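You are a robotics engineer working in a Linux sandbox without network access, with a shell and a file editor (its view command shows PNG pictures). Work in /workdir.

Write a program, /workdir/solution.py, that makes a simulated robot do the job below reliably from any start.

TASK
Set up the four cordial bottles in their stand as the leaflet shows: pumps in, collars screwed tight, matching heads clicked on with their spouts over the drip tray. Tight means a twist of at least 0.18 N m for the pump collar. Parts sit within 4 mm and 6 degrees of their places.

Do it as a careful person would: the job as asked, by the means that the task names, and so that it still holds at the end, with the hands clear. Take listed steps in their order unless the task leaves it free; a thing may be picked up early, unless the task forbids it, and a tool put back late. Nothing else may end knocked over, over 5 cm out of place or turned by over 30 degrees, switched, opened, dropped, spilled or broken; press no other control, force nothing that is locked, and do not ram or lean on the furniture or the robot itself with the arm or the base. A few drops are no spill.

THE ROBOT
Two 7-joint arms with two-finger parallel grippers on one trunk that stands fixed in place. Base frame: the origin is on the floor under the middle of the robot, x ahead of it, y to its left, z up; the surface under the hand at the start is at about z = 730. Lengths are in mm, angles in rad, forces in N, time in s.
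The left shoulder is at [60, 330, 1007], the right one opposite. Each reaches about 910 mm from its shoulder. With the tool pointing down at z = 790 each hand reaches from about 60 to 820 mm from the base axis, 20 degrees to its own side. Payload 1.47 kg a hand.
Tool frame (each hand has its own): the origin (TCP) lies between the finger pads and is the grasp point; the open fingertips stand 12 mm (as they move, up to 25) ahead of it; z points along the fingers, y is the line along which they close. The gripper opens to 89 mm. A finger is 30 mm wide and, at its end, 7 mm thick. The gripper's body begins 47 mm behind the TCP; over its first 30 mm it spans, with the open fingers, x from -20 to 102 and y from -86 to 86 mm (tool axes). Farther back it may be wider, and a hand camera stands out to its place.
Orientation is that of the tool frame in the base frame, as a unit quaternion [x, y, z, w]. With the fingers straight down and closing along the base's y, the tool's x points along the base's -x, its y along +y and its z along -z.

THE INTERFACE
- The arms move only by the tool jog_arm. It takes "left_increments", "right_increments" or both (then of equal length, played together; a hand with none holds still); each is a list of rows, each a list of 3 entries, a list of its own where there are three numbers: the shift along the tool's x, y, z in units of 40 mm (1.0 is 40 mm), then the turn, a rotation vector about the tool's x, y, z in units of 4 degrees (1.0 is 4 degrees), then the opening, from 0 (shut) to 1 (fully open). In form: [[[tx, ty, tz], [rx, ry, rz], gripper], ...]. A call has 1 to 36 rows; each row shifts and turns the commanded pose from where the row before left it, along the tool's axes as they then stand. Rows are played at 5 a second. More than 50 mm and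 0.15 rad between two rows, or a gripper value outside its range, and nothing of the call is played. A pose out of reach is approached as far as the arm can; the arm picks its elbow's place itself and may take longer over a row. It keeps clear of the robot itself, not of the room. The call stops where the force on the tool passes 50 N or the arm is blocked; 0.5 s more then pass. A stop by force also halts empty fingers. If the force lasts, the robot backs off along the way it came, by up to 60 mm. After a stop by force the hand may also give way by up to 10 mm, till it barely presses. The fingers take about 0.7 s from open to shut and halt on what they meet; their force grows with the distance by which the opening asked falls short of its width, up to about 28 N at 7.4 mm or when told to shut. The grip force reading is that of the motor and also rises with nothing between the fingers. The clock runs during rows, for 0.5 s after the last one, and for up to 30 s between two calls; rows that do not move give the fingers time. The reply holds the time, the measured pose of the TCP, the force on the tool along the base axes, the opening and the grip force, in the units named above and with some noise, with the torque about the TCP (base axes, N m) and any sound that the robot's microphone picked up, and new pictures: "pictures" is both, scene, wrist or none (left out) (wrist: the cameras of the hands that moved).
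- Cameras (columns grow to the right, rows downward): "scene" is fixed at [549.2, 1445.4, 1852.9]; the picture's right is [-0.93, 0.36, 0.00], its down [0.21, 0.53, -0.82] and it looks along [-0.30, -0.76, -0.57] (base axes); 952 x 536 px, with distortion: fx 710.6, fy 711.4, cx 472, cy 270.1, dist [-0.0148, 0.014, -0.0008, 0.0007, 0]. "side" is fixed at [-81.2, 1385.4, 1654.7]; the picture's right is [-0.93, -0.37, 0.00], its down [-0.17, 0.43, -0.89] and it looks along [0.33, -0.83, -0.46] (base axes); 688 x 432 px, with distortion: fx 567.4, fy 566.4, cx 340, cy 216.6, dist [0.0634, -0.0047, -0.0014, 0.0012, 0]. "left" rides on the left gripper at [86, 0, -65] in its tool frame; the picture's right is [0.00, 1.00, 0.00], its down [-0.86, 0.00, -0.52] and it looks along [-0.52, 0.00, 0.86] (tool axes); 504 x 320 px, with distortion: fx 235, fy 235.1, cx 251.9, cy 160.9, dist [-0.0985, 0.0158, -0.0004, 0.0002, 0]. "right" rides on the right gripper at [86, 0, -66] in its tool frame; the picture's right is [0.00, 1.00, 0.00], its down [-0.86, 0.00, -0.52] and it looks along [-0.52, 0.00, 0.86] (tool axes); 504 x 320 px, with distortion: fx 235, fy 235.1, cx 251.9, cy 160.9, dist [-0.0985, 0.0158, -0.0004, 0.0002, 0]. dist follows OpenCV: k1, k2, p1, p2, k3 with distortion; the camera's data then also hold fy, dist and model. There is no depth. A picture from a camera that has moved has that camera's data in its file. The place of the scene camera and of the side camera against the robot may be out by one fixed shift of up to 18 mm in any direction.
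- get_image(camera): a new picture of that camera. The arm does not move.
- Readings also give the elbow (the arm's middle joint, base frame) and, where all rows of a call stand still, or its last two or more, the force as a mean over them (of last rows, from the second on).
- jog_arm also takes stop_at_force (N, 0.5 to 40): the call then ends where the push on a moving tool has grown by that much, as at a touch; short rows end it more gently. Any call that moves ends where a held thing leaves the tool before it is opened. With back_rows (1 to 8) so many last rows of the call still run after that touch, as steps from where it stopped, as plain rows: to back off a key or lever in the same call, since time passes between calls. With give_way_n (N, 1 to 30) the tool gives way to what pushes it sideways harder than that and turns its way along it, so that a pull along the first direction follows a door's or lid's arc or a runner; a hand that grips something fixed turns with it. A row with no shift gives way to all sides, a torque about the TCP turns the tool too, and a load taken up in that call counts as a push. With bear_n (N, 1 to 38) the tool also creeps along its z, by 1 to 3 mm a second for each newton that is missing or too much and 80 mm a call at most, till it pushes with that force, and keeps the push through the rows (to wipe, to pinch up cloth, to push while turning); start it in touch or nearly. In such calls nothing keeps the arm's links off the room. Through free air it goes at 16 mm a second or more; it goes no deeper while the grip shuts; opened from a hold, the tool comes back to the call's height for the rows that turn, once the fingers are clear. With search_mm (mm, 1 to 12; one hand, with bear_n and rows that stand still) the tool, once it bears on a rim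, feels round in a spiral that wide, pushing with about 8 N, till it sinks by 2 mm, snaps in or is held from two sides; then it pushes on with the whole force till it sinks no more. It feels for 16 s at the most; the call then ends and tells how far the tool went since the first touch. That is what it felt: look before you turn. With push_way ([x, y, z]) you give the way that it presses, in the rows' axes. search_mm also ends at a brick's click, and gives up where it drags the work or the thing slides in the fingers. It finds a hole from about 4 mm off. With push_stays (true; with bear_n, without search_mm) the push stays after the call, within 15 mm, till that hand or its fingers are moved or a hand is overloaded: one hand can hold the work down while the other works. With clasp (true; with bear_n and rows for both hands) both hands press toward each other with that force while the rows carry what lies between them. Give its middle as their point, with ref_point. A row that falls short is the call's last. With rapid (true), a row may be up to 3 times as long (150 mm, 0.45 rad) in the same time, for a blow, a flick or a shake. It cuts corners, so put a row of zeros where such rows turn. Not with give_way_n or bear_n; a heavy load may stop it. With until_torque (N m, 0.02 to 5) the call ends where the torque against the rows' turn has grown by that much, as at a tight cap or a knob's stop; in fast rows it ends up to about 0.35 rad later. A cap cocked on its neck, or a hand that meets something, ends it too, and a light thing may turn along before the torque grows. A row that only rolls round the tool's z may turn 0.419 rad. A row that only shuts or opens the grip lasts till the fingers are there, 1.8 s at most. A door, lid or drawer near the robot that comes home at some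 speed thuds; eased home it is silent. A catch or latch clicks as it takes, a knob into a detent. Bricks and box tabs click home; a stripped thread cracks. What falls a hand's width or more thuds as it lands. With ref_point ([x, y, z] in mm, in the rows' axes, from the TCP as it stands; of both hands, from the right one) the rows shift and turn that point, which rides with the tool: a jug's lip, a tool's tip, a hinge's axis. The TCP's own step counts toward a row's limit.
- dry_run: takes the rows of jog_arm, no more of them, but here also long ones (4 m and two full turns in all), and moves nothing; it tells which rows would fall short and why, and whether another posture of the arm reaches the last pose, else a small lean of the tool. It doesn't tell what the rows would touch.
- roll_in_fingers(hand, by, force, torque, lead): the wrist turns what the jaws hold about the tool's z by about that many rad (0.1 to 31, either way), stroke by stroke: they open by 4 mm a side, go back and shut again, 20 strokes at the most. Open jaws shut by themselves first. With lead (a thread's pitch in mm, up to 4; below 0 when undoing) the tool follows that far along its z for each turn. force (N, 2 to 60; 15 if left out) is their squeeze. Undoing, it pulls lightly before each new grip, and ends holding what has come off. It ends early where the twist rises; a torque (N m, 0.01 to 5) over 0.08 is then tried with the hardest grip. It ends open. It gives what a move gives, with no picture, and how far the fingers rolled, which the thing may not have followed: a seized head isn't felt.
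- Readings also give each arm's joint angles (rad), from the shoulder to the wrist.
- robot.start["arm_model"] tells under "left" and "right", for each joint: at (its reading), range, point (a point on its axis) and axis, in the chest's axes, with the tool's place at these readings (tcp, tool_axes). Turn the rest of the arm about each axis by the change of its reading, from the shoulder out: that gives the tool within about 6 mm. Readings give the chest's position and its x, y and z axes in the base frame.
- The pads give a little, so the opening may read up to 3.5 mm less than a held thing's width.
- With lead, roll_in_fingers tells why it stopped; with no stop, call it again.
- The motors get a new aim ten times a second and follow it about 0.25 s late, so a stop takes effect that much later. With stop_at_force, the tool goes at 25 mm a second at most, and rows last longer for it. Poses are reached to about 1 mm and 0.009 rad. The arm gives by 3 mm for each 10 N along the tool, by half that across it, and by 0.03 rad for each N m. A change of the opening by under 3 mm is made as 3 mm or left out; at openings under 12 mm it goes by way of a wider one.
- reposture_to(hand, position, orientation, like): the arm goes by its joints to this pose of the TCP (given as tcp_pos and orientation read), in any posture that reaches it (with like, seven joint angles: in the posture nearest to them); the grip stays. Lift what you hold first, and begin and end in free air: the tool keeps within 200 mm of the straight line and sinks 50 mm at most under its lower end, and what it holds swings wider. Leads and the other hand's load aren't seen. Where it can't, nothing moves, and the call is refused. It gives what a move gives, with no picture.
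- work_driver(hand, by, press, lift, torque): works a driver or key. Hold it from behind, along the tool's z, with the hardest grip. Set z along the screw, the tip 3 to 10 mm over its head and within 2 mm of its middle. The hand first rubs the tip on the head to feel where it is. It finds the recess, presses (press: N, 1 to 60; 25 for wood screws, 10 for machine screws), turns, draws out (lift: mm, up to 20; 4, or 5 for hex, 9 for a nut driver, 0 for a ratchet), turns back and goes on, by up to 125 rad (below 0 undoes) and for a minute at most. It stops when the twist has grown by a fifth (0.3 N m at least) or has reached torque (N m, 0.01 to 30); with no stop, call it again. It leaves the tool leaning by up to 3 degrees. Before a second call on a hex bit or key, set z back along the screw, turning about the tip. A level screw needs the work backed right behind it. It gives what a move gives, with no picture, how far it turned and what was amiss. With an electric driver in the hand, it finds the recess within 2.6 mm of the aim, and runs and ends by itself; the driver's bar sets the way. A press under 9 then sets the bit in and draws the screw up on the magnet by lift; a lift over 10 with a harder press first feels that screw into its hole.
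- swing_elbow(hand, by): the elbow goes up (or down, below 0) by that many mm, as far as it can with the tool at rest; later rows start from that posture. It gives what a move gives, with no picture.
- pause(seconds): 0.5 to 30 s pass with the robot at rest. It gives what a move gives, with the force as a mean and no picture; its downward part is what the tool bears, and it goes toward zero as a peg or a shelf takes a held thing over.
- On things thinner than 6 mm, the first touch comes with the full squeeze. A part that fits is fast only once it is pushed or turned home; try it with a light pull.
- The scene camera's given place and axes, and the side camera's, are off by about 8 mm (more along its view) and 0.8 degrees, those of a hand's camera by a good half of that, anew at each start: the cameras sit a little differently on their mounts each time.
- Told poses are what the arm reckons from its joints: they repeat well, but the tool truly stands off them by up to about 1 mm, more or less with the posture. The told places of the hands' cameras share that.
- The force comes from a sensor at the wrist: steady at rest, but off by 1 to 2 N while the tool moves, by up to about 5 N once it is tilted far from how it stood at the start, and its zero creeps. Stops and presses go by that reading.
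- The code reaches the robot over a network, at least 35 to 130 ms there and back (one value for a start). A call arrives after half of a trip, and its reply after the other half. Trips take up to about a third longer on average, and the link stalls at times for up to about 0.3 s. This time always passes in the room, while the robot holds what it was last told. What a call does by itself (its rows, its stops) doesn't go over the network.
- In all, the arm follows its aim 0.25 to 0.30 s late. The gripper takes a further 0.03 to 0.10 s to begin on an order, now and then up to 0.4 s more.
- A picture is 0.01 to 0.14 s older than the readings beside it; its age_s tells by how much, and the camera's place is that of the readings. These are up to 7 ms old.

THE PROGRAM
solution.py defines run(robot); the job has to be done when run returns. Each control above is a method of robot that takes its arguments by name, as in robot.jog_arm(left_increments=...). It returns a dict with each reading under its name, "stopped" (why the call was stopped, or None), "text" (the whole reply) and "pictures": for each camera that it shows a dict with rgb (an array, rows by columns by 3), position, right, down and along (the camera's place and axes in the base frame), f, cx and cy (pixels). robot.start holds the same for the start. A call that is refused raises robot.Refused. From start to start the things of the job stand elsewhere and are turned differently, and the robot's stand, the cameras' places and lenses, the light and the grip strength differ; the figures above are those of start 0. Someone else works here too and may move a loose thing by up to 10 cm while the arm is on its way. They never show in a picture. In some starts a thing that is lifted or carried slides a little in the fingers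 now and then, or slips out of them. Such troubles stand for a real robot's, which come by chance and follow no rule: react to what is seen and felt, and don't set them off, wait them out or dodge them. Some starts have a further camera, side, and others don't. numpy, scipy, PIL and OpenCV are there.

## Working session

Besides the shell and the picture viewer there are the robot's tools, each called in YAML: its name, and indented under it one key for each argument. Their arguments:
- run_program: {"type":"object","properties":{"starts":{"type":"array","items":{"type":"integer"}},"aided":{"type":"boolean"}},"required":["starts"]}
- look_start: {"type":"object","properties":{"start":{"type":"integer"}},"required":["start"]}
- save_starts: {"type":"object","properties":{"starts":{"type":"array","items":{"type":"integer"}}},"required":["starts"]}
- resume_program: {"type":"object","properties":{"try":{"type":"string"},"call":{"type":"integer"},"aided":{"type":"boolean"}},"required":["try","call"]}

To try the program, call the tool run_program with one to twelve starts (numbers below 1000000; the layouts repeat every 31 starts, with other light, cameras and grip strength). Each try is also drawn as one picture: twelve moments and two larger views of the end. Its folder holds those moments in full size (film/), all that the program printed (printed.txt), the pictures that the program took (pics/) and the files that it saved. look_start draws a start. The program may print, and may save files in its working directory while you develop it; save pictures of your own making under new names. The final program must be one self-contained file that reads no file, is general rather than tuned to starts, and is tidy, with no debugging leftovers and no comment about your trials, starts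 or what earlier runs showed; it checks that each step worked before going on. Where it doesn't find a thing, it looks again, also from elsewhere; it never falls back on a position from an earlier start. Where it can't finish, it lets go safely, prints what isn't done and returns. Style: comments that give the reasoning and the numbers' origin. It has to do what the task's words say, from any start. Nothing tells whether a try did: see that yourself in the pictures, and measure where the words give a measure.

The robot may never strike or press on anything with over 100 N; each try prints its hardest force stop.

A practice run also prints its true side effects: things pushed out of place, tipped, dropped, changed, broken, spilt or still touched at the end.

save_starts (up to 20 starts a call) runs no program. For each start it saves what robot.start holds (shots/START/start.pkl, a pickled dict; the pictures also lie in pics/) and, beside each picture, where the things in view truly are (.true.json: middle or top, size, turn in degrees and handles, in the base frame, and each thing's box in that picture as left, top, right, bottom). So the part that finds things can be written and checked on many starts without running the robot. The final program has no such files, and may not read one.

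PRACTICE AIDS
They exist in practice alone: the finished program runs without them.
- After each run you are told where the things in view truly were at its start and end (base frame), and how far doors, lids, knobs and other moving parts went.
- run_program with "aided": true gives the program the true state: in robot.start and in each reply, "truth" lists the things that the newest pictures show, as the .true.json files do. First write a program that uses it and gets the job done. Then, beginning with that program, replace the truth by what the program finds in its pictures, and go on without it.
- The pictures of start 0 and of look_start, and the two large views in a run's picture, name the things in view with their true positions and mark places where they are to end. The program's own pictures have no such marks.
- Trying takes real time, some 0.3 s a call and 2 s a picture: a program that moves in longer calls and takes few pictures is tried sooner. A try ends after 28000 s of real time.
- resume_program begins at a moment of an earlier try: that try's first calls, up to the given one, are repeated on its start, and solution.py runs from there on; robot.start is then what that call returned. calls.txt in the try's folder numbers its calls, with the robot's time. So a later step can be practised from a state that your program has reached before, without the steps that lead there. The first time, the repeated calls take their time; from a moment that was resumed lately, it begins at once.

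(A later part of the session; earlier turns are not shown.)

```bash
cd /workdir && grep -n "" runs/060_start22/log.txt | cut -c1-200 | sed -n 216,330p | grep -v "stock" | head -75
```

```text
216:[142 339s]      . r jog_  (479.9 -129.4 1060.4 y-90.2 t0.1) w 20.0 F [ 0.5  0.2 -0.7] T [-0.05  0.07  0.  ] 
217:[143 340s]      . r jog_  (479.9 -129.4 1060.4 y-90.2 t0.1) w 20.0 F [ 0.5  0.6 -0.7] T [-0.09  0.08  0.  ] 
218:[144 344s]      . r repo  (480.0 -180.0 1059.7 y90.0 t0.2) w 20.0 F [ 0.7  0.8 -0.7] T [-0.12  0.1   0.  ] 
219:[145 346s]      . r jog_  (480.0 -180.0 1059.8 y90.1 t0.2) w 50.0 F [ 0.7  0.8 -0.7] T [-0.12  0.1   0.  ] 
220:[146 346s]      . r jog_  (480.0 -180.0 1059.8 y90.1 t0.2) w 50.0 F [ 0.7  0.5 -0.7] T [-0.08  0.1   0.  ] 
221:[147 349s]      . r repo  (480.3 -449.0 1050.1 y90.1 t0.2) w 50.0 F [ 0.6  0.5 -0.9] T [-0.07  0.09  0.  ] 
222:[148 351s]      . r jog_  (480.0 -449.7 1050.1 y90.1 t0.2) w 88.8 F [ 0.9  0.6 -1.1] T [-0.1   0.14  0.  ] 
223:[149 351s]      . r jog_  (480.0 -449.6 1050.2 y90.1 t0.2) w 88.8 F [ 0.8  0.5 -0.8] T [-0.08  0.12  0.  ] 
224:[150 354s]      . r repo  (540.3 -329.3 1050.1 y29.9 t10.1) w 88.8 F [ 0.6  0.7 -1.3] T [-0.14  0.12 -0.01] 
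225:[151 355s]      . r jog_  (540.1 -329.4 1049.8 y30.0 t10.1) w 88.8 F [ 0.2  0.7 -1.1] T [-0.13  0.06  0.  ] 
226:[152 355s]      . r jog_  (540.1 -329.4 1049.8 y30.0 t10.1) w 88.8 F [ 0.4  0.8 -1.5] T [-0.14  0.1   0.  ] 
227:[153 357s]      . r repo  (401.0 -419.4 1069.9 y15.0 t12.0) w 88.8 F [ 0.4  0.7 -1.2] T [-0.12  0.1   0.01] 
228:[154 359s]      . r jog_  (399.6 -420.2 1069.8 y15.0 t11.9) w 88.8 F [ 0.5  0.7 -1.4] T [-0.12  0.12  0.01] 
229:[155 360s]      . r jog_  (399.5 -420.2 1069.7 y15.0 t12.0) w 88.8 F [ 0.6  0.7 -1.4] T [-0.13  0.14  0.01] 
249:[155 360s] TAKE red head left cost 66.1 grasp 6.0 foot 1 tool (559.4 -141.1 777.5 y118.0 t0.0) way [0. 0. 1.]
250:[156 368s]      . l jog_  (399.8 420.3 1089.8 y-15.0 t10.0) w 37.2 F [ 0.   0.1 -0.4] T [-0.03  0.    0.  ] heard: thud, thud, thud, thud
251:[157 372s]      . l jog_  (561.1 209.6 998.4 y-129.2 t4.7) w 37.2 F [ 0.   0.2 -0.2] T [-0.01  0.01  0.  ] heard: thud, thud
252:[158 373s]      . l repo  (561.5 210.3 997.4 y-129.1 t4.7) w 37.2 F [ 0.2 -0.2 -0.2] T [0.02 0.01 0.  ] 
253:[159 378s]      . l jog_  (543.4 -85.8 841.9 y118.0 t0.5) w 37.2 F [-0.1 -0.1 -0.3] T [ 0.   -0.03  0.  ] 
254:[159 378s] DRIFT [-0.29  0.05  0.4  -0.02 -0.31  0.04  0.17] off 1 j6 1.03
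255:[160 379s]      . l repo  (543.1 -84.7 842.5 y117.8 t0.1) w 37.2 F [ 0.   0.1 -0.1] T [-0.01 -0.03  0.  ] 
256:[161 380s]      . l jog_  (559.3 -141.1 842.1 y118.2 t0.1) w 37.2 F [ 0.1  0.1 -0.3] T [-0.03 -0.01  0.  ] 
257:[162 381s]      . l repo  (559.2 -141.0 842.4 y118.2 t0.1) w 37.2 F [ 0.   0.2 -0.1] T [-0.04 -0.01  0.  ] 
258:[163 382s]      . l jog_  (559.2 -141.0 842.4 y118.2 t0.1) w 37.2 F [ 0.1  0.1 -0.1] T [-0.02 -0.01  0.  ] 
259:[163 382s]   hold#23 green head change [0.0 0.0 0.0 | 0.0 0.0 0.0] vs nominal [0.4 0.0 -1.1 | 0.0 -0.1 -0.6] agr 0.00 ERR far
260:[163 382s]   refit#24 red head (558.1 -138.9 761.0 y28.6 t180.0) d [-1.5  2.1  0. ] agr 0.31 ERR [-0.6  0.9  0.5] tilt 0
261:[163 382s]   refit#25 red head (559.1 -139.7 736.0 y-151.0 t0.0) d [-0.6  1.2  0. ] agr 0.47 ERR [ 0.2 -0.   0.5] tilt 0
262:[164 383s]      . l jog_  (559.2 -141.1 842.4 y117.7 t0.2) w 37.2 F [ 0.   0.3 -0.1] T [-0.05 -0.01  0.  ] 
263:[164 383s] TAKE red head left cost 12.2 grasp 11.7 foot 0 tool (553.2 -134.6 773.9 y139.0 t45.0) way [-0.53  0.46  0.71]
264:[165 386s]      . l jog_  (559.2 -141.1 842.4 y117.7 t0.2) w 41.2 F [ 0.   0.2 -0.1] T [-0.04 -0.02  0.01] 
265:[166 388s]      . l jog_  (555.1 -172.9 826.8 y126.5 t23.2) w 41.2 F [0.  0.1 0.1] T [-0.02 -0.01  0.  ] 
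266:[167 389s]      . l repo  (554.8 -173.7 826.9 y126.5 t23.0) w 41.2 F [ 0.2  0.6 -0.1] T [-0.1   0.03 -0.03] 
267:[168 390s]      . l jog_  (534.1 -120.0 851.1 y138.7 t44.9) w 41.2 F [-0.1  0.4  0.1] T [-0.05 -0.01 -0.02] 
268:[169 391s]      . l repo  (534.5 -119.0 851.6 y139.2 t44.9) w 41.2 F [ 0.   0.  -0.1] T [ 0.   -0.02  0.02] 
269:[170 392s]      . l jog_  (519.1 -104.5 819.6 y138.7 t45.0) w 41.2 F [-0.2  0.4  0.4] T [-0.01 -0.01 -0.01] 
270:[171 393s]      . l repo  (518.2 -103.8 819.8 y138.7 t45.0) w 41.2 F [-0.3  0.3  0.1] T [-0.05 -0.03  0.  ] 
271:[172 394s]      . l jog_  (518.2 -104.0 819.9 y138.7 t45.0) w 41.2 F [0.  0.2 0.2] T [-0.03  0.   -0.01] 
272:[172 394s]   hold#26 green head change [-0.0 -0.0 -0.0 | -0.0 0.0 0.0] vs nominal [0.4 0.0 -1.1 | 0.0 -0.1 -0.6] agr 0.00 ERR far
273:[172 394s]   refit#27 red head (559.1 -139.8 736.0 y-151.9 t0.0) d [0.2 0.1 0. ] agr 0.56 ERR [0.5 0.1 0.5] tilt 0
274:[172 394s]   refit#28 red head (560.9 -141.2 761.0 y28.7 t180.0) d [ 1.9 -1.5  0. ] agr 0.41 ERR [ 2.1 -1.5  0.5] tilt 0
275:[173 397s]      . l jog_ {'stop_at_force': 6} (538.6 -122.1 793.8 y138.2 t45.0) w 41.2 F [-0.3  0.5  0.2] T [-0.03 -0.03 -0.01] 
276:[174 398s]      . l jog_  (538.3 -121.9 793.5 y138.1 t45.0) w 41.2 F [0.1 0.4 0. ] T [-0.05  0.   -0.04] 
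277:[174 398s]   hold#29 green head change [-0.0 0.0 0.0 | -0.0 0.0 -0.0] vs nominal [0.4 0.0 -1.1 | 0.0 -0.1 -0.6] agr 0.00 ERR far
278:[174 398s]   refit#30 red head (559.0 -139.7 736.0 y-151.8 t0.0) d [-0.1  0.   0. ] agr 0.6 ERR [0.4 0.1 0.5] tilt 0
279:[174 398s]   refit#31 red head (560.7 -141.0 761.0 y29.4 t180.0) d [ 1.1 -1.4  0. ] agr 0.46 ERR [ 1.6 -1.4  0.5] tilt 0
280:[175 400s]      . l jog_ {'stop_at_force': 6} (553.3 -134.5 774.3 y138.2 t45.0) w 41.2 F [-0.4  0.5  0. ] T [-0.06 -0.05 -0.01] 
281:[176 401s]      . l jog_  (553.3 -134.5 774.5 y138.2 t45.0) w 25.6 F [-0.3  0.5  0. ] T [-0.06 -0.04 -0.02] 
282:[177 402s]      . l jog_  (518.4 -104.3 819.7 y138.1 t44.9) w 25.6 F [-0.4  0.2 -0.3] T [-0.05 -0.07  0.  ] 
283:[178 403s]      . l jog_  (519.3 -104.1 819.7 y138.2 t45.0) w 25.6 F [ 0.   0.2 -0.1] T [-0.04 -0.02 -0.02] 
284:[178 403s]   hold#32 red head change [0.0 0.0 0.0 | 0.0 -0.0 0.2] vs nominal [0.1 0.0 -0.6 | -0.0 -0.0 0.2] agr 0.59 ERR [ 0.4 -0.5 -0.3] tilt 0
285:[178 403s] PLACE left cost 0.5 grasp 11.7 foot 0 tool (532.6 93.1 956.0 y120.2 t45.0) way [0. 0. 1.]
286:[178 403s] SET_DOWN 
287:[179 407s]      . l jog_  (471.6 -233.2 802.1 y147.6 t33.0) w 25.6 F [ 0.2  0.3 -0.1] T [-0.04  0.   -0.02] 
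288:[179 407s] DRIFT [ 0.25  0.01 -0.21  0.01  0.73 -0.01 -0.57] off 2 j6 0.10
289:[180 409s]      . l repo  (471.5 -231.9 801.2 y147.7 t32.7) w 25.6 F [0.  0.1 0. ] T [-0.01 -0.02  0.  ] 
290:[181 411s]      . l jog_  (513.7 -277.9 840.2 y165.5 t45.3) w 25.6 F [-0.3  1.2  0.3] T [-0.12 -0.01 -0.11] 
291:[181 411s] DRIFT [ 0.35  0.06 -0.52  0.07  0.57 -0.21 -0.27] off 2 j6 0.59
292:[182 412s]      . l repo  (513.3 -279.0 839.0 y165.6 t44.8) w 25.6 F [-0.4  0.9  0.3] T [-0.11 -0.01 -0.08] 
293:[183 413s]      . l jog_  (512.9 -279.1 838.8 y165.5 t44.8) w 25.6 F [-0.5  0.9  0.2] T [-0.1  -0.03 -0.07] 
294:[183 413s]   hold#33 red head change [-0.0 -0.0 0.0 | -0.0 0.0 -0.5] vs nominal [0.1 0.0 -0.6 | 0.0 -0.0 -0.3] agr 0.64 ERR [-0.1 -0.2 -0.2] tilt 0
295:[184 415s]      . l jog_ {'stop_at_force': 6} (512.2 -279.1 819.3 y165.5 t45.4) w 25.6 F [-0.5  0.8  0.2] T [-0.08 -0.03 -0.07] 
296:[185 418s]      . l jog_ {'stop_at_force': 3.0} (513.4 -278.5 774.5 y165.7 t44.9) w 25.6 F [-0.6  0.8  0.8] T [-0.09 -0.02 -0.06] stopped in row 3 (left hand): the force on the tool changed by as 
297:[186 419s]      . l jog_  (513.4 -278.4 774.5 y165.7 t44.9) w 41.6 F [-0.4  0.7  0.4] T [-0.08 -0.02 -0.05] 
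298:[187 420s]      . l jog_  (513.0 -277.7 814.6 y165.6 t44.9) w 41.6 F [-0.7  0.9  0.4] T [-0.09 -0.04 -0.06] 
299:[187 420s] TAKE yellow head left cost 66.2 grasp 6.0 foot 1 tool (446.3 -153.4 771.5 y94.5 t0.0) way [0. 0. 1.]
300:[188 421s]      . l jog_  (513.0 -278.1 814.6 y165.7 t44.9) w 37.6 F [-0.3  0.6  0.4] T [-0.06 -0.01 -0.06] 
301:[189 424s]      . l repo  (512.8 -278.4 944.0 y166.0 t45.0) w 37.6 F [-0.5  0.7  0.2] T [-0.08 -0.03 -0.06] 
302:[190 426s]      . l repo  (510.4 -195.3 949.2 y131.9 t25.4) w 37.6 F [-0.5  0.5  0.1] T [-0.08 -0.08 -0.03] 
303:[191 428s]      . l repo  (446.6 -153.6 965.6 y94.8 t0.1) w 37.6 F [ 0.2  0.1 -0.1] T [-0.04 -0.01 -0.02] 
304:[192 429s]      . l repo  (446.3 -153.2 836.1 y94.8 t0.2) w 37.6 F [ 0.4  0.  -0.1] T [ 0.    0.03 -0.02] 
305:[193 430s]      . l jog_  (446.4 -153.6 836.6 y94.8 t0.1) w 37.6 F [ 0.2 -0.1 -0.3] T [0.   0.02 0.01] 
306:[193 430s]   refit#34 yellow head (444.8 -147.4 755.0 y4.6 t180.0) d [-1.6  6.   0. ] agr 0.31 ERR far
307:[193 430s]   refit#35 yellow head (446.1 -152.2 736.0 y-175.4 t0.0) d [-0.3  1.2  6. ] agr 0.47 ERR far
308:[194 431s]      . l jog_  (446.4 -153.6 836.6 y94.2 t0.1) w 37.6 F [ 0.1  0.  -0.3] T [-0.01  0.    0.  ] 
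309:[195 433s]      . l repo  (446.6 -152.9 966.5 y94.2 t0.3) w 37.6 F [ 0.1  0.4 -0.6] T [-0.06  0.    0.01] 
```

```bash
cd /workdir; ls; wc -l src/*; diff -r src src_bak_056; head -5 solution.py
```

```text
addcase.py
agr.py
att.py
bad_bot.pkl
bad_pum.pkl
base.py
bench.py
build.py
c1.py
c2.py
c3.py
c4.py
c5.py
c6.py
cal.py
cal19.pkl
cases.pkl
cases.py
clk.py
col.pkl
dims.pkl
drp.py
dv.py
e1.py
e10.py
e11.py
e2.py
e3.py
e4.py
e5.py
e6.py
e7.py
e8.py
e9.py
ed.py
fin.py
g1.py
kin.py
lay.py
ld.py
lg.sh
m1.py
m2.py
mis.sh
mont.py
mounts.pkl
mounts_cl.pkl
mounts_true.pkl
mvd.py
o1
o1.txt
o2
o2.txt
ov.py
pics
pm.py
probe.py
prof
rp.py
runs
seq.py
shots
slp.py
solution.py
solution_042.py
solution_051.py
solution_057.py
src
src_bak_016
src_bak_023
src_bak_024
src_bak_025
src_bak_027
src_bak_031
src_bak_041
src_bak_042
src_bak_051
src_bak_054
src_bak_056
start0
summ.py
sv.py
t1.py
t10.py
t11.py
t12.py
t13.py
t14.py
t15.py
t16.py
t17.py
t18.py
t19.py
t2.py
t20.py
t21.py
t22.py
t23.py
t24.py
t25.py
t26.py
t27.py
t28.py
t29.py
t3.py
t30.py
t31.py
t32.py
t33.py
t34.py
t35.py
t36.py
t37.py
t38.py
t39.py
t4.py
t40.py
t41.py
t42.py
t43.py
t44.py
t45.py
t46.py
t47.py
t48.py
t49.py
t5.py
t50.py
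t51.py
t52.py
t53.py
t54.py
t55.py
t56.py
t57.py
t58.py
t59.py
t6.py
t60.py
t61.py
t62.py
t63.py
t64.py
t65.py
t66.py
t7.py
t70.py
t71.py
t71a.py
t72.py
t73.py
t74.py
t8.py
t9.py
top.py
v
x1.py
x2.py
x3.py
x_drop.py
x_flip.py
x_hard.py
x_resume.py
x_sing.py
x_sing2.py
x_slide.py
x_way.py
yh.py
yh2.py
    87 src/dev.py
   232 src/p1_shapes.py
   517 src/p2_vision.py
   588 src/p3_arm.py
   388 src/p4_hands.py
   414 src/p5_job.py
  2226 total
diff -r src/p3_arm.py src_bak_056/p3_arm.py
533,534c533
<         """Correct a thing's pose, if the views bear out that it is about there. From afar, a loose
<         collar or head looks much the same either way up, so that is left to close views."""
---
>         """Correct a thing's pose, if the views bear out that it is about there."""
536,540c535,536
<         if close and thing.shape in (COLLAR, HEAD) and not thing.base:
<             flipped = self.appraise(thing, pose @ shift(z=thing.shape.high[2]) @ turn("y", 180), views, close)
<             # A head's outline agrees by 0.02 to 0.2 better the right way up.
<             if wrong_end(thing.at(pose), views) if thing.shape is COLLAR else flipped[0] > score + 0.01:
<                 score, pose = flipped
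---
>         if close and thing.shape is COLLAR and not thing.base and wrong_end(thing.at(pose), views):
>             score, pose = self.appraise(thing, pose @ shift(z=COLLAR.high[2]) @ turn("y", 180), views, close)
diff -r src/p4_hands.py src_bak_056/p4_hands.py
177,178c177
<             if arm.width > EMPTY:       # shut fingertips may rest on the part, and would drag it as they open
<                 arm.grip(max(arm.width, grasp.width) + GAPE)
---
>             arm.grip(max(arm.width, grasp.width) + GAPE)
"""Set up four cordial bottles in their stand: bottles, pumps, collars, heads.

Every thing has a measured model made of convex solids. The same models are
fitted to the edges in the hand cameras' pictures and are used to keep the hands
clear of their surroundings. Lengths are in mm; poses are 4 x 4 matrices.
```

```bash
cd /workdir; cat src/p3_arm.py
```

```text
# ---------------------------------------------------------------- the arms

OPEN, EMPTY = 89.0, 3.0     # the full opening, and less than the thinnest part's width
TOUCH = 6                   # N; the reading is off by up to 2 while the arm moves
STRIDE = 20                 # the longest row, which makes 100 mm a second


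class Mishap(Exception):
    """A step did not go as expected. After a new look round it can be tried again."""


class Refusal(Mishap):
    """The robot would not make a move."""


def unsteady(joints):
    """From 0 to 1. With the wrist straight, two of its joints turn about one line and the arm can sway."""
    return ramp(abs(joints[..., 5]), 0.35, 0.15)


class Arm:
    def __init__(self, robot, readings, side):
        self.robot, self.readings, self.side = robot, readings, side
        model = robot.start["arm_model"][side]
        chest = shift(*readings["chest position"])
        chest[:3, :3] = np.transpose(readings["chest axes"])
        self.zero, self.limits = np.array(model["at"]), np.array(model["range"])
        self.pivots = apply(chest, np.array(model["point"]))
        self.axes = model["axis"] / norm(model["axis"])[:, None] @ chest[:3, :3].T
        self.tool = chest @ shift(*model["tcp"])
        self.tool[:3, :3] @= Rotation.from_matrix(np.transpose(model["tool_axes"])).as_matrix()
        self.opening = OPEN                 # as last asked for
        self.load = self.grasp = None       # the held thing, and how it was taken
        self.hold = None                    # its pose in the tool frame
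        self.mount = self.gain = None       # the camera's pose there, and its white balance

    @property
    def pose(self):
        pose = shift(*self.read("tcp_pos"))
        pose[:3, :3] = Rotation.from_quat(self.read("orientation")).as_matrix()
        return pose

    @property
    def width(self):
        return float(self.read("gripper_width"))

    def read(self, name):
        return np.array(self.readings[f"{self.side}_{name}"])

    def call(self, control, **arguments):
        try:
            reply = getattr(self.robot, control)(**arguments)
        except self.robot.Refused as refusal:
            raise Refusal(f"the {self.side} arm refused a move: {refusal}") from refusal
        self.readings.update(reply)
        if self.load and (self.width < EMPTY or "left the tool" in (reply["stopped"] or "")):
            lost, self.load.pose, self.load = self.load.name, None, None
            raise Mishap(f"the {lost} has slipped out of the fingers")
        if self.load:
            self.load.pose = self.pose @ self.hold
        return reply

    def play(self, poses, **options):
        """One row for the step from each of the poses to the next."""
        steps = [to_step(inv(a) @ b) for a, b in itertools.pairwise(poses)]
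        rows = [[(step[:3] / 40).tolist(), (np.degrees(step[3:]) / 4).tolist(), self.opening / OPEN]
                for step in steps]
        return self.call("jog_arm", **{f"{self.side}_increments": rows}, **options)

    def jog(self, pose, pace=0.1, **options):
        """A straight line, turning by `pace` rad a row at most. It is reckoned from the measured
        pose, so a move that goes on the way the last one went also takes out the joints' slack."""
        move = to_step(inv(self.pose) @ pose)
        count = int(max(norm(move[:3]) / STRIDE, norm(move[3:]) / pace)) + 1
        return self.play([from_step(share * move) for share in np.linspace(0, 1, count + 1)], **options)

    def carry(self, joints):
        """Go the way of a swing at a fraction of its speed, since a part that slips out keeps that speed."""
        def way(count):
            return self.forward(np.linspace(self.read("joint angles"), joints, count + 1))[0]

        paces = [to_step(inv(a @ point) @ b @ point).reshape(2, 3) / ((STRIDE,), (0.12,))
                 for a, b in itertools.pairwise(way(10)) for point in (self.hold, np.eye(4))]
        poses = way(int(10 * norm(paces).max()) + 1)
        for first in range(0, len(poses) - 1, 36):
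            if reason := self.play(poses[first:first + 37])["stopped"]:
                raise Mishap(f"the {self.side} arm was stopped on its way: {reason}")

    def grip(self, opening):
        self.opening = min(float(opening), OPEN)
        self.jog(self.pose)

    def swing(self, pose, joints, splits=3):
        """Go by the joints. Where the robot refuses a swing, its two halves are
        tried, and at the last a short piece is jogged."""
        try:
            reply = self.call("reposture_to", hand=self.side, position=pose[:3, 3].tolist(),
                              orientation=Rotation.from_matrix(pose[:3, :3]).as_quat().tolist(),
                              like=joints.tolist()) if splits >= 0 else self.jog(pose)
        except Refusal:
            if splits < 0:
                raise
            middle = (self.read("joint angles") + joints) / 2
            self.swing(self.forward(middle[None])[0][0], middle, splits - 1)
            return self.swing(pose, joints, splits - 1)
        if reply["stopped"]:
            raise Mishap(f"the {self.side} arm was stopped on its way: {reply['stopped']}")

    def snapshot(self):
        """A picture, and the hand as it stood then."""
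        return self.jog(self.pose, pictures="wrist")["pictures"][self.side], self.hand()

    def hand(self):
        return Thing("hand", hand_shape(round(self.width)), pose=self.pose)

    def forward(self, joints):
        """For rows of joint angles the tool's pose, and each joint's point and axis."""
        pose, pivots, axes = np.tile(np.eye(4), (len(joints), 1, 1)), [], []
        for angle, pivot, axis in zip((joints - self.zero).T[..., None, None], self.pivots, self.axes):
            pivots.append(apply(pose, pivot[None])[:, 0])
            axes.append(pose[:, :3, :3] @ axis)
            twist = np.zeros((4, 4))
            twist[:3] = np.c_[np.cross(np.eye(3), axis), np.cross(pivot, axis)]
            pose = pose @ (np.eye(4) + np.sin(angle) * twist + (1 - np.cos(angle)) * (twist @ twist))
        return pose @ self.tool, np.stack(pivots, 1), np.stack(axes, 1)

    def forearm(self, joints):
        """The middles of balls of radius 55 that hold the arm from the elbow to the hand. It bulges
        outward along the axes of the elbow and the wrist; the right arm is the left one's mirror image."""
        tool, pivots, axes = self.forward(joints)
        axes = axes if self.side == "left" else -axes
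        elbow = np.array([(0, 0), (45, 0)]) @ axes[:, 3:5]
        wrist = np.array([(0, 0), (0, 42), (40, 45), (80, 42),
                          (120, 22), (160, 0), (205, 0), (250, 10)]) @ axes[:, 4:6]
        return np.hstack([pivots[:, 3:4] + elbow, pivots[:, 5:6] + wrist, pivots[:, 6:],
                          apply(tool, np.array([(0, 0, -200), (0, 0, -245)]))])

    def solve(self, poses, margin=1.0):
        """Joint angles for the poses, and which are in reach with a margin for corrections.
        The third joint stays at zero: that keeps the elbow high and away from the trunk."""
        poses = np.array(poses)
        joints = np.tile([0, 0.1, 0, 1.5, 0, 1.2, 0.0], (len(poses), 1))
        wanted = poses[:, :3, 3] - 200 * poses[:, :3, 2] - self.pivots[0]
        now = self.forward(joints[:1])[0][0, :3, 3] - self.pivots[0]
        joints[:, 0] = (np.arctan2(wanted[:, 1], wanted[:, 0]) - np.arctan2(now[1], now[0])) * self.axes[0, 2]
        free = [0, 1, 3, 4, 5]
        for _ in range(16):
            tool, pivots, axes = self.forward(joints)
            slope = np.dstack([np.cross(axes, tool[:, None, :3, 3] - pivots) / 300,
                               np.cross(axes, tool[:, None, :3, 2])])[:, free]
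            miss = np.hstack([(poses - tool)[:, :3, 3] / 300, (poses - tool)[:, :3, 2]])
            step = np.linalg.solve(slope @ np.swapaxes(slope, 1, 2) + 1e-3 * np.eye(5), slope @ miss[..., None])
            joints[:, free] += np.clip(step[..., 0], -0.3, 0.3)
        joints[:, 6] = np.arctan2((np.cross(tool[:, :3, 0], poses[:, :3, 0]) * axes[:, 6]).sum(1),
                                  (tool[:, :3, 0] * poses[:, :3, 0]).sum(1))
        stretch = norm(pivots[:, 5] - pivots[:, 0])
        slack = norm(pivots[:, 3] - pivots[:, 0]) + norm(pivots[:, 5] - pivots[:, 3]) - stretch
        spare = np.minimum(joints - self.limits[:, 0], self.limits[:, 1] - joints).min(1)
        # Neither at a joint's end, nor stretched out straight, nor folded against the robot.
        return joints, (norm(miss) < 1e-3) & (spare > 0.15 * margin) & (slack > 8 * margin) \
            & (stretch > 215 + 15 * margin) & (pivots[:, 5, 0] > 170 + 20 * margin)


# ---------------------------------------------------------------- the scene

COLOURS = ("teal", "green", "red", "yellow")    # the leaflet's order: mint, lime, cherry, lemon
# Things agree with their pictures by 0.35 to 0.7, in glare or shadow by 0.25. The best
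# look-alike on the whole table stays under 0.25, the best at a given place under 0.15.
SEEN, FAINT, THERE = 0.28, 0.22, 0.19


def tool_at(x, y, z, yaw, lean=0.0):
    """A tool pose; with a lean above zero the fingers point away from the camera's side."""
    return shift(x, y, z) @ turn("z", yaw) @ turn("y", -lean) @ DOWN


# Poses above everything on the table that show all of it in reach, from three sides.
LOOKOUTS = {"left": [(400, 120, 1080, 0, -10), (500, 230, 1070, 270), (480, 200, 1080, 90),
                     (400, 420, 1090, 345, -10)],
            "right": [(480, -130, 1060, 270), (480, -180, 1060, 90), (480, -450, 1050, 90),
                      (540, -330, 1050, 30, -10), (400, -420, 1070, 15, -12)]}


class Scene:
    """What is known of the table, and moving and looking about in it."""

    def __init__(self, robot):
        readings = dict(robot.start)
        self.arms = [Arm(robot, readings, side) for side in ("left", "right")]
        self.stand, self.rack = Thing("stand", STAND, "brown"), Thing("pump rack", RACK, "edge")
        self.bottles = {c: Thing(f"{c} bottle", BOTTLE, c) for c in COLOURS}
        self.pumps = [Thing("pump", PUMP, "white") for _ in COLOURS]
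        self.collars = [Thing("collar", COLLAR, "black") for _ in COLOURS]
        self.heads = {c: Thing(f"{c} head", HEAD, c) for c in COLOURS}
        self.leaflet = Thing("leaflet", LEAFLET, "white")
        self.things = [self.stand, self.rack, self.leaflet,
                       *self.bottles.values(), *self.pumps, *self.heads.values(), *self.collars]

    def other_arm(self, arm):
        return self.arms[arm is self.arms[0]]

    def holder(self, thing):
        return next((arm for arm in self.arms if arm.load is thing), None)

    def known(self, *but):
        return [thing for thing in self.things if thing.pose is not None and thing not in but]

    def riders(self, thing):
        return [rider for rider in self.known() if rider.base is thing]

    def move(self, thing, pose):
        """Note a thing's new pose; what sits on it goes along."""
        for rider in self.riders(thing):
            rider.pose = pose @ inv(thing.pose) @ rider.pose
        thing.pose = pose

    # ---- keeping clear

    def obstacles(self, arm):
        return self.known(arm.load) + [self.other_arm(arm).hand()]

    @staticmethod
    def gaps(points, obstacles, far=40.0):
        """For each row of points, its least distance to the obstacles, up to `far`."""
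        flat = points.reshape(-1, 3)
        least, low, high = np.full(len(flat), far), flat.min(0) - far, flat.max(0) + far
        for thing in obstacles:
            corners = apply(thing.pose, thing.shape.points)
            if (corners.min(0) < high).all() and (corners.max(0) > low).all():
                local = apply(inv(thing.pose), flat)
                near = ((local > thing.shape.low - far) & (local < thing.shape.high + far)).all(1)
                least[near] = np.minimum(least[near], thing.shape.gap(local[near]))
        return least.reshape(points.shape[:-1]).min(-1)

    def clearance(self, arm, joints, width, obstacles, floor=MAT):
        """The room round the hand and the forearm in these postures. The floor's height is known well,
        so the fingertips may come closer to it. Far to the side of the things there may be a wall."""
        hand, forearm = apply(arm.forward(joints)[0], hand_shape(round(width)).skin), arm.forearm(joints)
        sides = [-350, 350] + [thing.middle[1] for thing in self.known()]
        return np.min([self.gaps(hand, obstacles), 4 * (hand[..., 2].min(1) - floor - 2),
                       self.gaps(forearm, obstacles, 95.0) - 55, forearm[..., 2].min(1) - MAT - 55,
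                       forearm[..., 1].min(1) - min(sides) + 150, max(sides) + 150 - forearm[..., 1].max(1)], 0)

    def room(self, arm, joints):
        """The room round the arm as it is now, and round its load."""
        obstacles = self.obstacles(arm)
        room = self.clearance(arm, joints, arm.width, obstacles)
        if arm.load:
            load = apply(arm.forward(joints)[0] @ arm.hold, arm.load.shape.skin)
            room = np.min([room, self.gaps(load, obstacles), load[..., 2].min(1) - MAT], 0)
        return room

    @staticmethod
    def hidden(point, eyes, obstacles):
        return np.max([thing.nearness(point, eyes, 3) for thing in obstacles], 0) > 1

    def peril(self, points):
        """How bad it would be to lose a load with these points. It tumbles about as far as it falls or is tall.
        The table's edge is some 290 before the rack, and from the rack on a hand finds little room."""
        height, inside = points[..., 2].min(-1) - TABLE, points[..., 0].mean(-1) - self.rack.pose[0, 3] + 290
        tumble = np.maximum(height, 1.2 * np.ptp(points[..., 2], axis=-1)).clip(80, 180)
        return ramp(height, 70, 200) + 6 * ramp(inside / tumble, 1, -0.3) + 2 * ramp(inside, 200, 290)

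    def route(self, arm, target, cramped):
        """Postures to swing through, if any. Swings keep a berth, except near the two ends. An empty
        hand keeps high, above things that may have been moved; a load is kept low and over the table."""
        poses, berth = [target], 22 if arm.load and not cramped else 15
        if arm.load:
            climb = arm.load.at(target @ arm.hold).lowest - arm.load.lowest
            poses += [shift(*share * (arm.pose - target)[:2, 3]) @ shift(x, 0, z) @ target
                      for share in (0.1, 0.4, 0.7) for x in (-110, 0, 110) for z in (0, 12 - climb)]
        for end in (arm.pose, target):
            inward = (arm.pivots[0] - end[:3, 3]) * (1, 1, 0)
            poses += [raised(raised(end, back, inward / norm(inward)), rise) for back in (0, 60, 130)
                      for rise in np.unique(np.clip(1100 - end[2, 3], 0, (60, 100, 130, 170, 220)))]
            if cramped:
                poses += [raised(end, far, -end[:3, 2]) for far in (30, 80)]
                poses += [shift(*aside) @ end for far, rise in ((30, 30), (70, 10), (70, 70))
< truncated lines 281-343 >
...e = tool_at(*LOOKOUTS[arm.side][-1])
        if norm(arm.pose[:3, 3] - home[:3, 3]) > 10:
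            self.travel(arm, home)

    # ---- looking

    def view(self, arm, pressed=False):
        """A new view. What the hand holds is checked in it, and then masked out."""
        picture, hand = arm.snapshot()
        view = View(picture, hand.pose @ arm.mount, [hand], arm.gain)
        if arm.load:
            self.check_hold(arm, view, pressed)
            view = View(picture, view.pose, [hand, arm.load], arm.gain)
        return view

    def check_hold(self, arm, view, pressed):
        """Between flat pads a part mostly stays as it is. It may also slide, mostly down or out, and
        swivel, above all once `pressed` on something. The less likely the change, the clearer the
        picture has to be. Level edges count as much as upright ones, since only they show a slide."""
        part, (ahead, across, out) = arm.load, arm.pose[:3, :3].T
        frame, others = part.pose @ arm.grasp.frame, self.obstacles(arm)
        cases = [(doubt, (1, 0.2, 0, 0, 0, 0.02), pose)
                 for doubt, pose in zip((0, 0.05), (part.pose, *spun(part, [view], 40)))]
        slides = [(0, far * way) for far in np.arange(3, 8 + part.radius / 3, 2.5)
                  for way in [out] + [across[2] * across - UP] * int(out[2] > -0.99)]
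        slides += [(0.006 * far, -far * out) for far in (3, 6, 9)]
        slides += [(0.01 * abs(far), far * ahead) for far in (3, -3, 6, -6)]
        cases += [(0.035 + doubt, (0.7, 0.2, 0.7, 0, 0, 0.02), shift(*by) @ part.pose) for doubt, by in slides]
        swivels = [(0.22, 0, angle) for angle in (-36, -24, -12, 12, 24, 36)]
        swivels += [(0.15, far, angle) for far in (0, -5) for angle in (0, -12, 12) if pressed]
        cases += [(doubt, (2, 0.2, 2, 0, 0.1, 0.1), raised(frame, far, out) @ turn("y", angle) @ inv(arm.grasp.frame))
                  for doubt, far, angle in swivels]
        best, score = part, 0.24
        for doubt, sigma, pose in cases:
            guess = fitted(part.at(pose), [view], frame, sigma, others, 4 * max(sigma[0], 1))
            edges = Edges(guess, view, others, 2)
            if len(ways := edges.normals ** 2):
                if (merit := np.mean(edges.match(np.eye(4), 0.8)[1] @ ways / (ways.sum(0) + 10)) - doubt) > score:
                    best, score = guess, merit
        dev_hold(arm, view, part, best, others)  #DEV
        part.pose, arm.hold = best.pose, inv(arm.pose) @ best.pose

    def look_at(self, arm, point, like, apart, pressed):
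        """A view of a point of the things `apart`, with the hand turned as nearly as it can be like
        the given pose. The stand may have been moved, so a small part stays above all that is in it."""
        turns = [shift(*-like[:3, 3]) @ like]
        turns += [tool_at(0, 0, 0, yaw, lean) for yaw in range(0, 360, 30) for lean in (0, -30)]
        options = list(itertools.product(turns, range(140, 400, 30)))
        poses = np.array([shift(*point) @ turned_by @ shift(*-(arm.mount @ (0, -0.2 * far, far, 1))[:3])
                          for turned_by, far in options])
        joints, reached = arm.solve(poses)
        eyes = (poses @ arm.mount)[:, :3, 3]
        cost = np.array([far + 100 * norm(to_step(inv(like) @ turned_by)[3:]) for turned_by, far in options])
        cost += 300 * (self.hidden(point, eyes, self.known(arm.load, *apart)) | (eyes[:, 2] < point[2] + 100))
        load = apply(poses @ arm.hold, arm.load.shape.points)
        below = [] if arm.load.shape is BOTTLE else self.riders(self.stand)
        floor = max([TABLE + POCKET_RIM + 24] + [2 * thing.middle[2] - thing.lowest + 3 for thing in below])
        cost += np.where(load[..., 2].min(1) < floor, 350, 50 * self.peril(load)) + 150 * unsteady(joints)
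        cost[~reached | (self.room(arm, joints) < 15)] = np.inf
        if cost.min() == np.inf:
            raise Mishap(f"the {arm.side} hand finds no place to look from")
        self.travel(arm, poses[cost.argmin()])
        return self.view(arm, pressed)

    def tour(self, arm):
        """Views from the arm's lookouts. The first tour also calibrates the camera,
        for which the fingers are shown at several openings."""
        shots, widths = [], []
        for lookout, opening in zip(LOOKOUTS[arm.side], (20, 50, OPEN, OPEN, OPEN)):
            self.travel(arm, tool_at(*lookout))
            if not arm.load:
                arm.grip(opening)
            picture, hand = arm.snapshot()
            shots.append((picture, [hand, arm.load.at(arm.load.pose)] if arm.load else [hand]))
            widths.append(arm.width)

        def views():
            return [View(picture, near[0].pose @ arm.mount, near, arm.gain) for picture, near in shots]

        if arm.mount is None:
            camera = shift(*picture["position"])
            camera[:3, :3] = Rotation.from_matrix(
                np.transpose([picture[axis] for axis in ("right", "down", "along")])).as_matrix()
            arm.mount = inv(hand.pose) @ camera
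            arm.gain = white_balance(views())
            arm.mount = calibrate([View(shot[0], arm.mount, [], arm.gain) for shot in shots], widths, arm.mount)
        return views()

    def look_further(self, views):
        """Views from four more places, chosen to show what the things have hidden of the table."""
        points = np.insert(GRID[15:160:6, 35:-40:6], 2, MAT + 10, -1).reshape(-1, 3)

        def shown(camera, points):      # in the picture, ahead of the fingers and not far off
            x, y, z = apply(inv(camera), points).T
            return (abs(x) < 0.9 * z) & (-0.6 * z < y) & (y < 0) & (z < 520) \
                & ~self.hidden(camera[:3, 3], points, self.known())

        count, more = np.sum([shown(view.pose, points) for view in views], 0), []
        points, count = points[count < 2], count[count < 2]
        for arm in self.arms:
            poses = np.array([tool_at(x, arm.pivots[0, 1] + y, 1040, yaw, -10) for x in (380, 520, 660)
                              for y in (-200, 0, 200) for yaw in range(0, 360, 60)])
            joints, reached = arm.solve(poses)
            poses = poses[reached & (self.room(arm, joints) > 30)]
            shows = np.array([shown(pose @ arm.mount, points) for pose in poses])
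            for _ in range(min(len(poses), 2)):
                best = np.argmax(shows @ 0.3 ** count * np.random.uniform(0.5, 1, len(poses)))  # anew each time
                count += shows[best]
                self.travel(arm, poses[best])
                more.append(self.view(arm))
            self.park(arm)
        return more

    def survey(self):
        """Look over the whole table, check each thing's place and search for the missing."""
        first = self.stand.pose is None
        self.park(self.arms[1])
        tours = {arm: self.tour(arm) for arm in self.arms}
        views = sum(tours.values(), [])
        for things in [self.things[:2], self.things[:2], self.things] if first else []:
            self.take_stock(things, views)
            for arm, tour in tours.items() if self.known(self.leaflet) else ():
                arm.mount = true_up(tour, self.known(self.leaflet), arm.mount)
        self.take_stock(self.things, views)
        if len(self.known()) < len(self.things):
            views += self.look_further(views)
            self.take_stock(self.things, views, FAINT)      # a close look comes before any grasp
        return views

    def take_stock(self, things, views, least=SEEN):
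        self.check_places(things, views)
        for thing in things:
            if thing.pose is None:
                self.find(thing, views, least)

    def check_places(self, things, views):
        """A part that a grasp has failed on may lie otherwise than it seems, and is sought afresh."""
        for thing in things:
            if thing.pose is None or thing.base is self.stand or self.holder(thing):
                continue
            if len(RESTS[thing.shape]) == 1:
                if not (self.refit(thing, views, close=False) or self.find(thing, views)) and thing is self.stand:
                    raise Mishap("the stand is not to be seen")
            elif thing.failed or not self.refit(thing, views, close=False):
                thing.pose = thing.base = None

    def appraise(self, thing, start, views, close):
        """Fit a thing and what sits on it, from the pose `start` on; gives (agreement, pose).
        Close views come from one side only, so they must be clear to change how a part lies."""
        riders = self.riders(thing)
        others = self.known(thing, *riders, *(arm.load for arm in self.arms))

        def group(pose):
            return [thing.at(pose)] + [rider.at(pose @ inv(thing.pose) @ rider.pose) for rider in riders]

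        def slid(sigma, reach, pose=start):
            sights = [(view, group(pose)) for view in views]
            return fit(sights, shift(*thing.at(pose).middle), sigma, others, reach) @ pose

        def judged(measure, pose):
            moved = group(pose)
            return measure(moved, views, others + moved)

        if thing.base:      # it has a mm or two of play
            cases = [(doubt, slid((1.5, 1.5, 0, 0, 0, 0.03), 4, pose))
                     for doubt, pose in zip((0, 0.06), (start, *spun(thing, views)))]
        elif len(RESTS[thing.shape]) == 1:      # a wide search can slip along a thing whose ends don't show
            cases = [(doubt, slid((10, 10, 0, 0, 0, 0.1), reach)) for doubt, reach in ((0, 2), (0.02, 8), (0.06, 20))]
        else:               # close up, glare can bleach out a colour
            cases = [(doubt, slid((15, 15, 0, 0, 0, 0.3), reach)) for doubt, reach in ((0, 8), (0.03, 2)) if close]
            settled = settle(thing.at(start), views, others)
            cases.append((0.1, settled.pose))
            if start is thing.pose and thing.lay is not None:       # it may lean on something, just as it did
                cases.append((0.12, start))
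            if start is thing.pose and max(judged(matched, pose) for _, pose in cases) < 0.5:
                # A shadow may have drawn the fit aside, so it is also begun from all round.
                cases += [(0.14, settle(thing.at(shift(*aside) @ start), views, others, 8 if close else 2).pose)
                          for aside in ring(5, 0)[::5]]
            level, tipped = levelled(settled)
            if tipped > 1:
                cases += [(0.12, slid((15, 15, 0, 0, 0, 0.3), 8, raised(level.pose, z - level.lowest)))
                          for z in (TABLE, MAT)]
            if thing.shape is COLLAR:       # a mat's edge tips it by 20 degrees at most
                cases = [(doubt + 0.12 * (levelled(thing.at(pose))[1] > 22), pose) for doubt, pose in cases]
        _, pose = max(cases, key=lambda case: len(cases) > 1 and judged(matched, case[1]) - case[0])
        if close: dev_fit("refit", thing, thing.at(pose), judged(agreement, pose), views, others)  #DEV
        # From afar, the edge of a mat or of the tray can pass for a lying pump.
        return judged(agreement, pose) - 0.1 * (thing.shape is PUMP and not thing.base and not close), pose

    def refit(self, thing, views, close=True):
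        """Correct a thing's pose, if the views bear out that it is about there. From afar, a loose
        collar or head looks much the same either way up, so that is left to close views."""
        score, pose = self.appraise(thing, thing.pose, views, close)
        if close and thing.shape in (COLLAR, HEAD) and not thing.base:
            flipped = self.appraise(thing, pose @ shift(z=thing.shape.high[2]) @ turn("y", 180), views, close)
            # A head's outline agrees by 0.02 to 0.2 better the right way up.
            if wrong_end(thing.at(pose), views) if thing.shape is COLLAR else flipped[0] > score + 0.01:
                score, pose = flipped
        if there := score > (THERE if close else SEEN):
            self.move(thing, pose)
        return there

    def find(self, thing, views, least=SEEN):
        """Search the rack, then the table and, for what may have fallen, the stand."""
        riders = self.riders(thing)
        others = self.known(thing, *riders)
        twins = [other.middle for other in others if other.shape is thing.shape]
        leaflet = [other for other in others if other is self.leaflet]

        def new(middle):        # neither a twin that is known already, nor a piece of the leaflet
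            return all(norm(middle - twin) > 22 for twin in twins) and self.gaps(middle[None], leaflet) > 8

        def best(found):
            return max(((score, pose) for score, pose in found if new(thing.at(pose).middle)),
                       key=lambda item: item[0], default=(0, shift()))

        score, pose = best([])
        if thing.shape is PUMP and self.rack.pose is not None:
            slots = [thing.at(self.rack.pose @ shift(x, 0, 8)) for x in SLOT_X]
            if (found := best((agreement(slot, views, others), slot.pose) for slot in slots))[0] > SEEN:
                (score, pose), thing.base = found, self.rack
        wanted, starts = 4 if thing.shape is COLLAR else 1, []
        handled = thing.lay is not None or len(thing.failed) > 1 and len(RESTS[thing.shape]) > 1
        for lifts in ([0], [TRAY - 3, POCKET_RIM - 3]) if len(RESTS[thing.shape]) > 1 else ([0],):
            if score <= SEEN:
                more = [start for lift in lifts for start in search(thing, riders, views, others, wanted, lift)]
                if thing.shape is COLLAR and handled and lifts[0]:      # dark on the tray's dark slots
                    more += [self.stand.pose @ shift(x, y, TRAY) for x in range(-130, 131, 20) for y in (-32, -48)]
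                score, pose = best([(score, pose)] + [self.appraise(thing, start, views, False) for start in more])
                starts += more
        if handled and not thing.base:      # then it may lie any way up
            starts += [self.stand.pose @ shift(x, y, z - CORE[thing.shape]) for x in range(-140, 141, 35)
                       for y, z in ((-40, TRAY + 12), (POCKET_Y, 150))]
            merit, guess = best([tumbled(thing, [pose] + starts, views, others)])
            log('TUMBLED', thing.name, 'plain %.2f tumbled %.2f' % (score, merit), ps(pose), ps(guess))  #DEV
            # With that much freedom, look-alikes reach 0.4. A collar's outline hardly shows its
            # tilt, so that is only believed where something props it up.
            if merit > max(score + {PUMP: 0.14, COLLAR: 0.12}.get(thing.shape, 0.04), 0.42):
                found = thing.at(guess)
                if levelled(found)[1] < 7:
                    score, pose = merit, settle(found, views, others, 2).pose
                elif thing.shape is not COLLAR or self.gaps(apply(guess, COLLAR.skin), others) < 8:
                    score, pose = merit, guess
        if score > least:
            self.move(thing, pose)
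        return score > least
```

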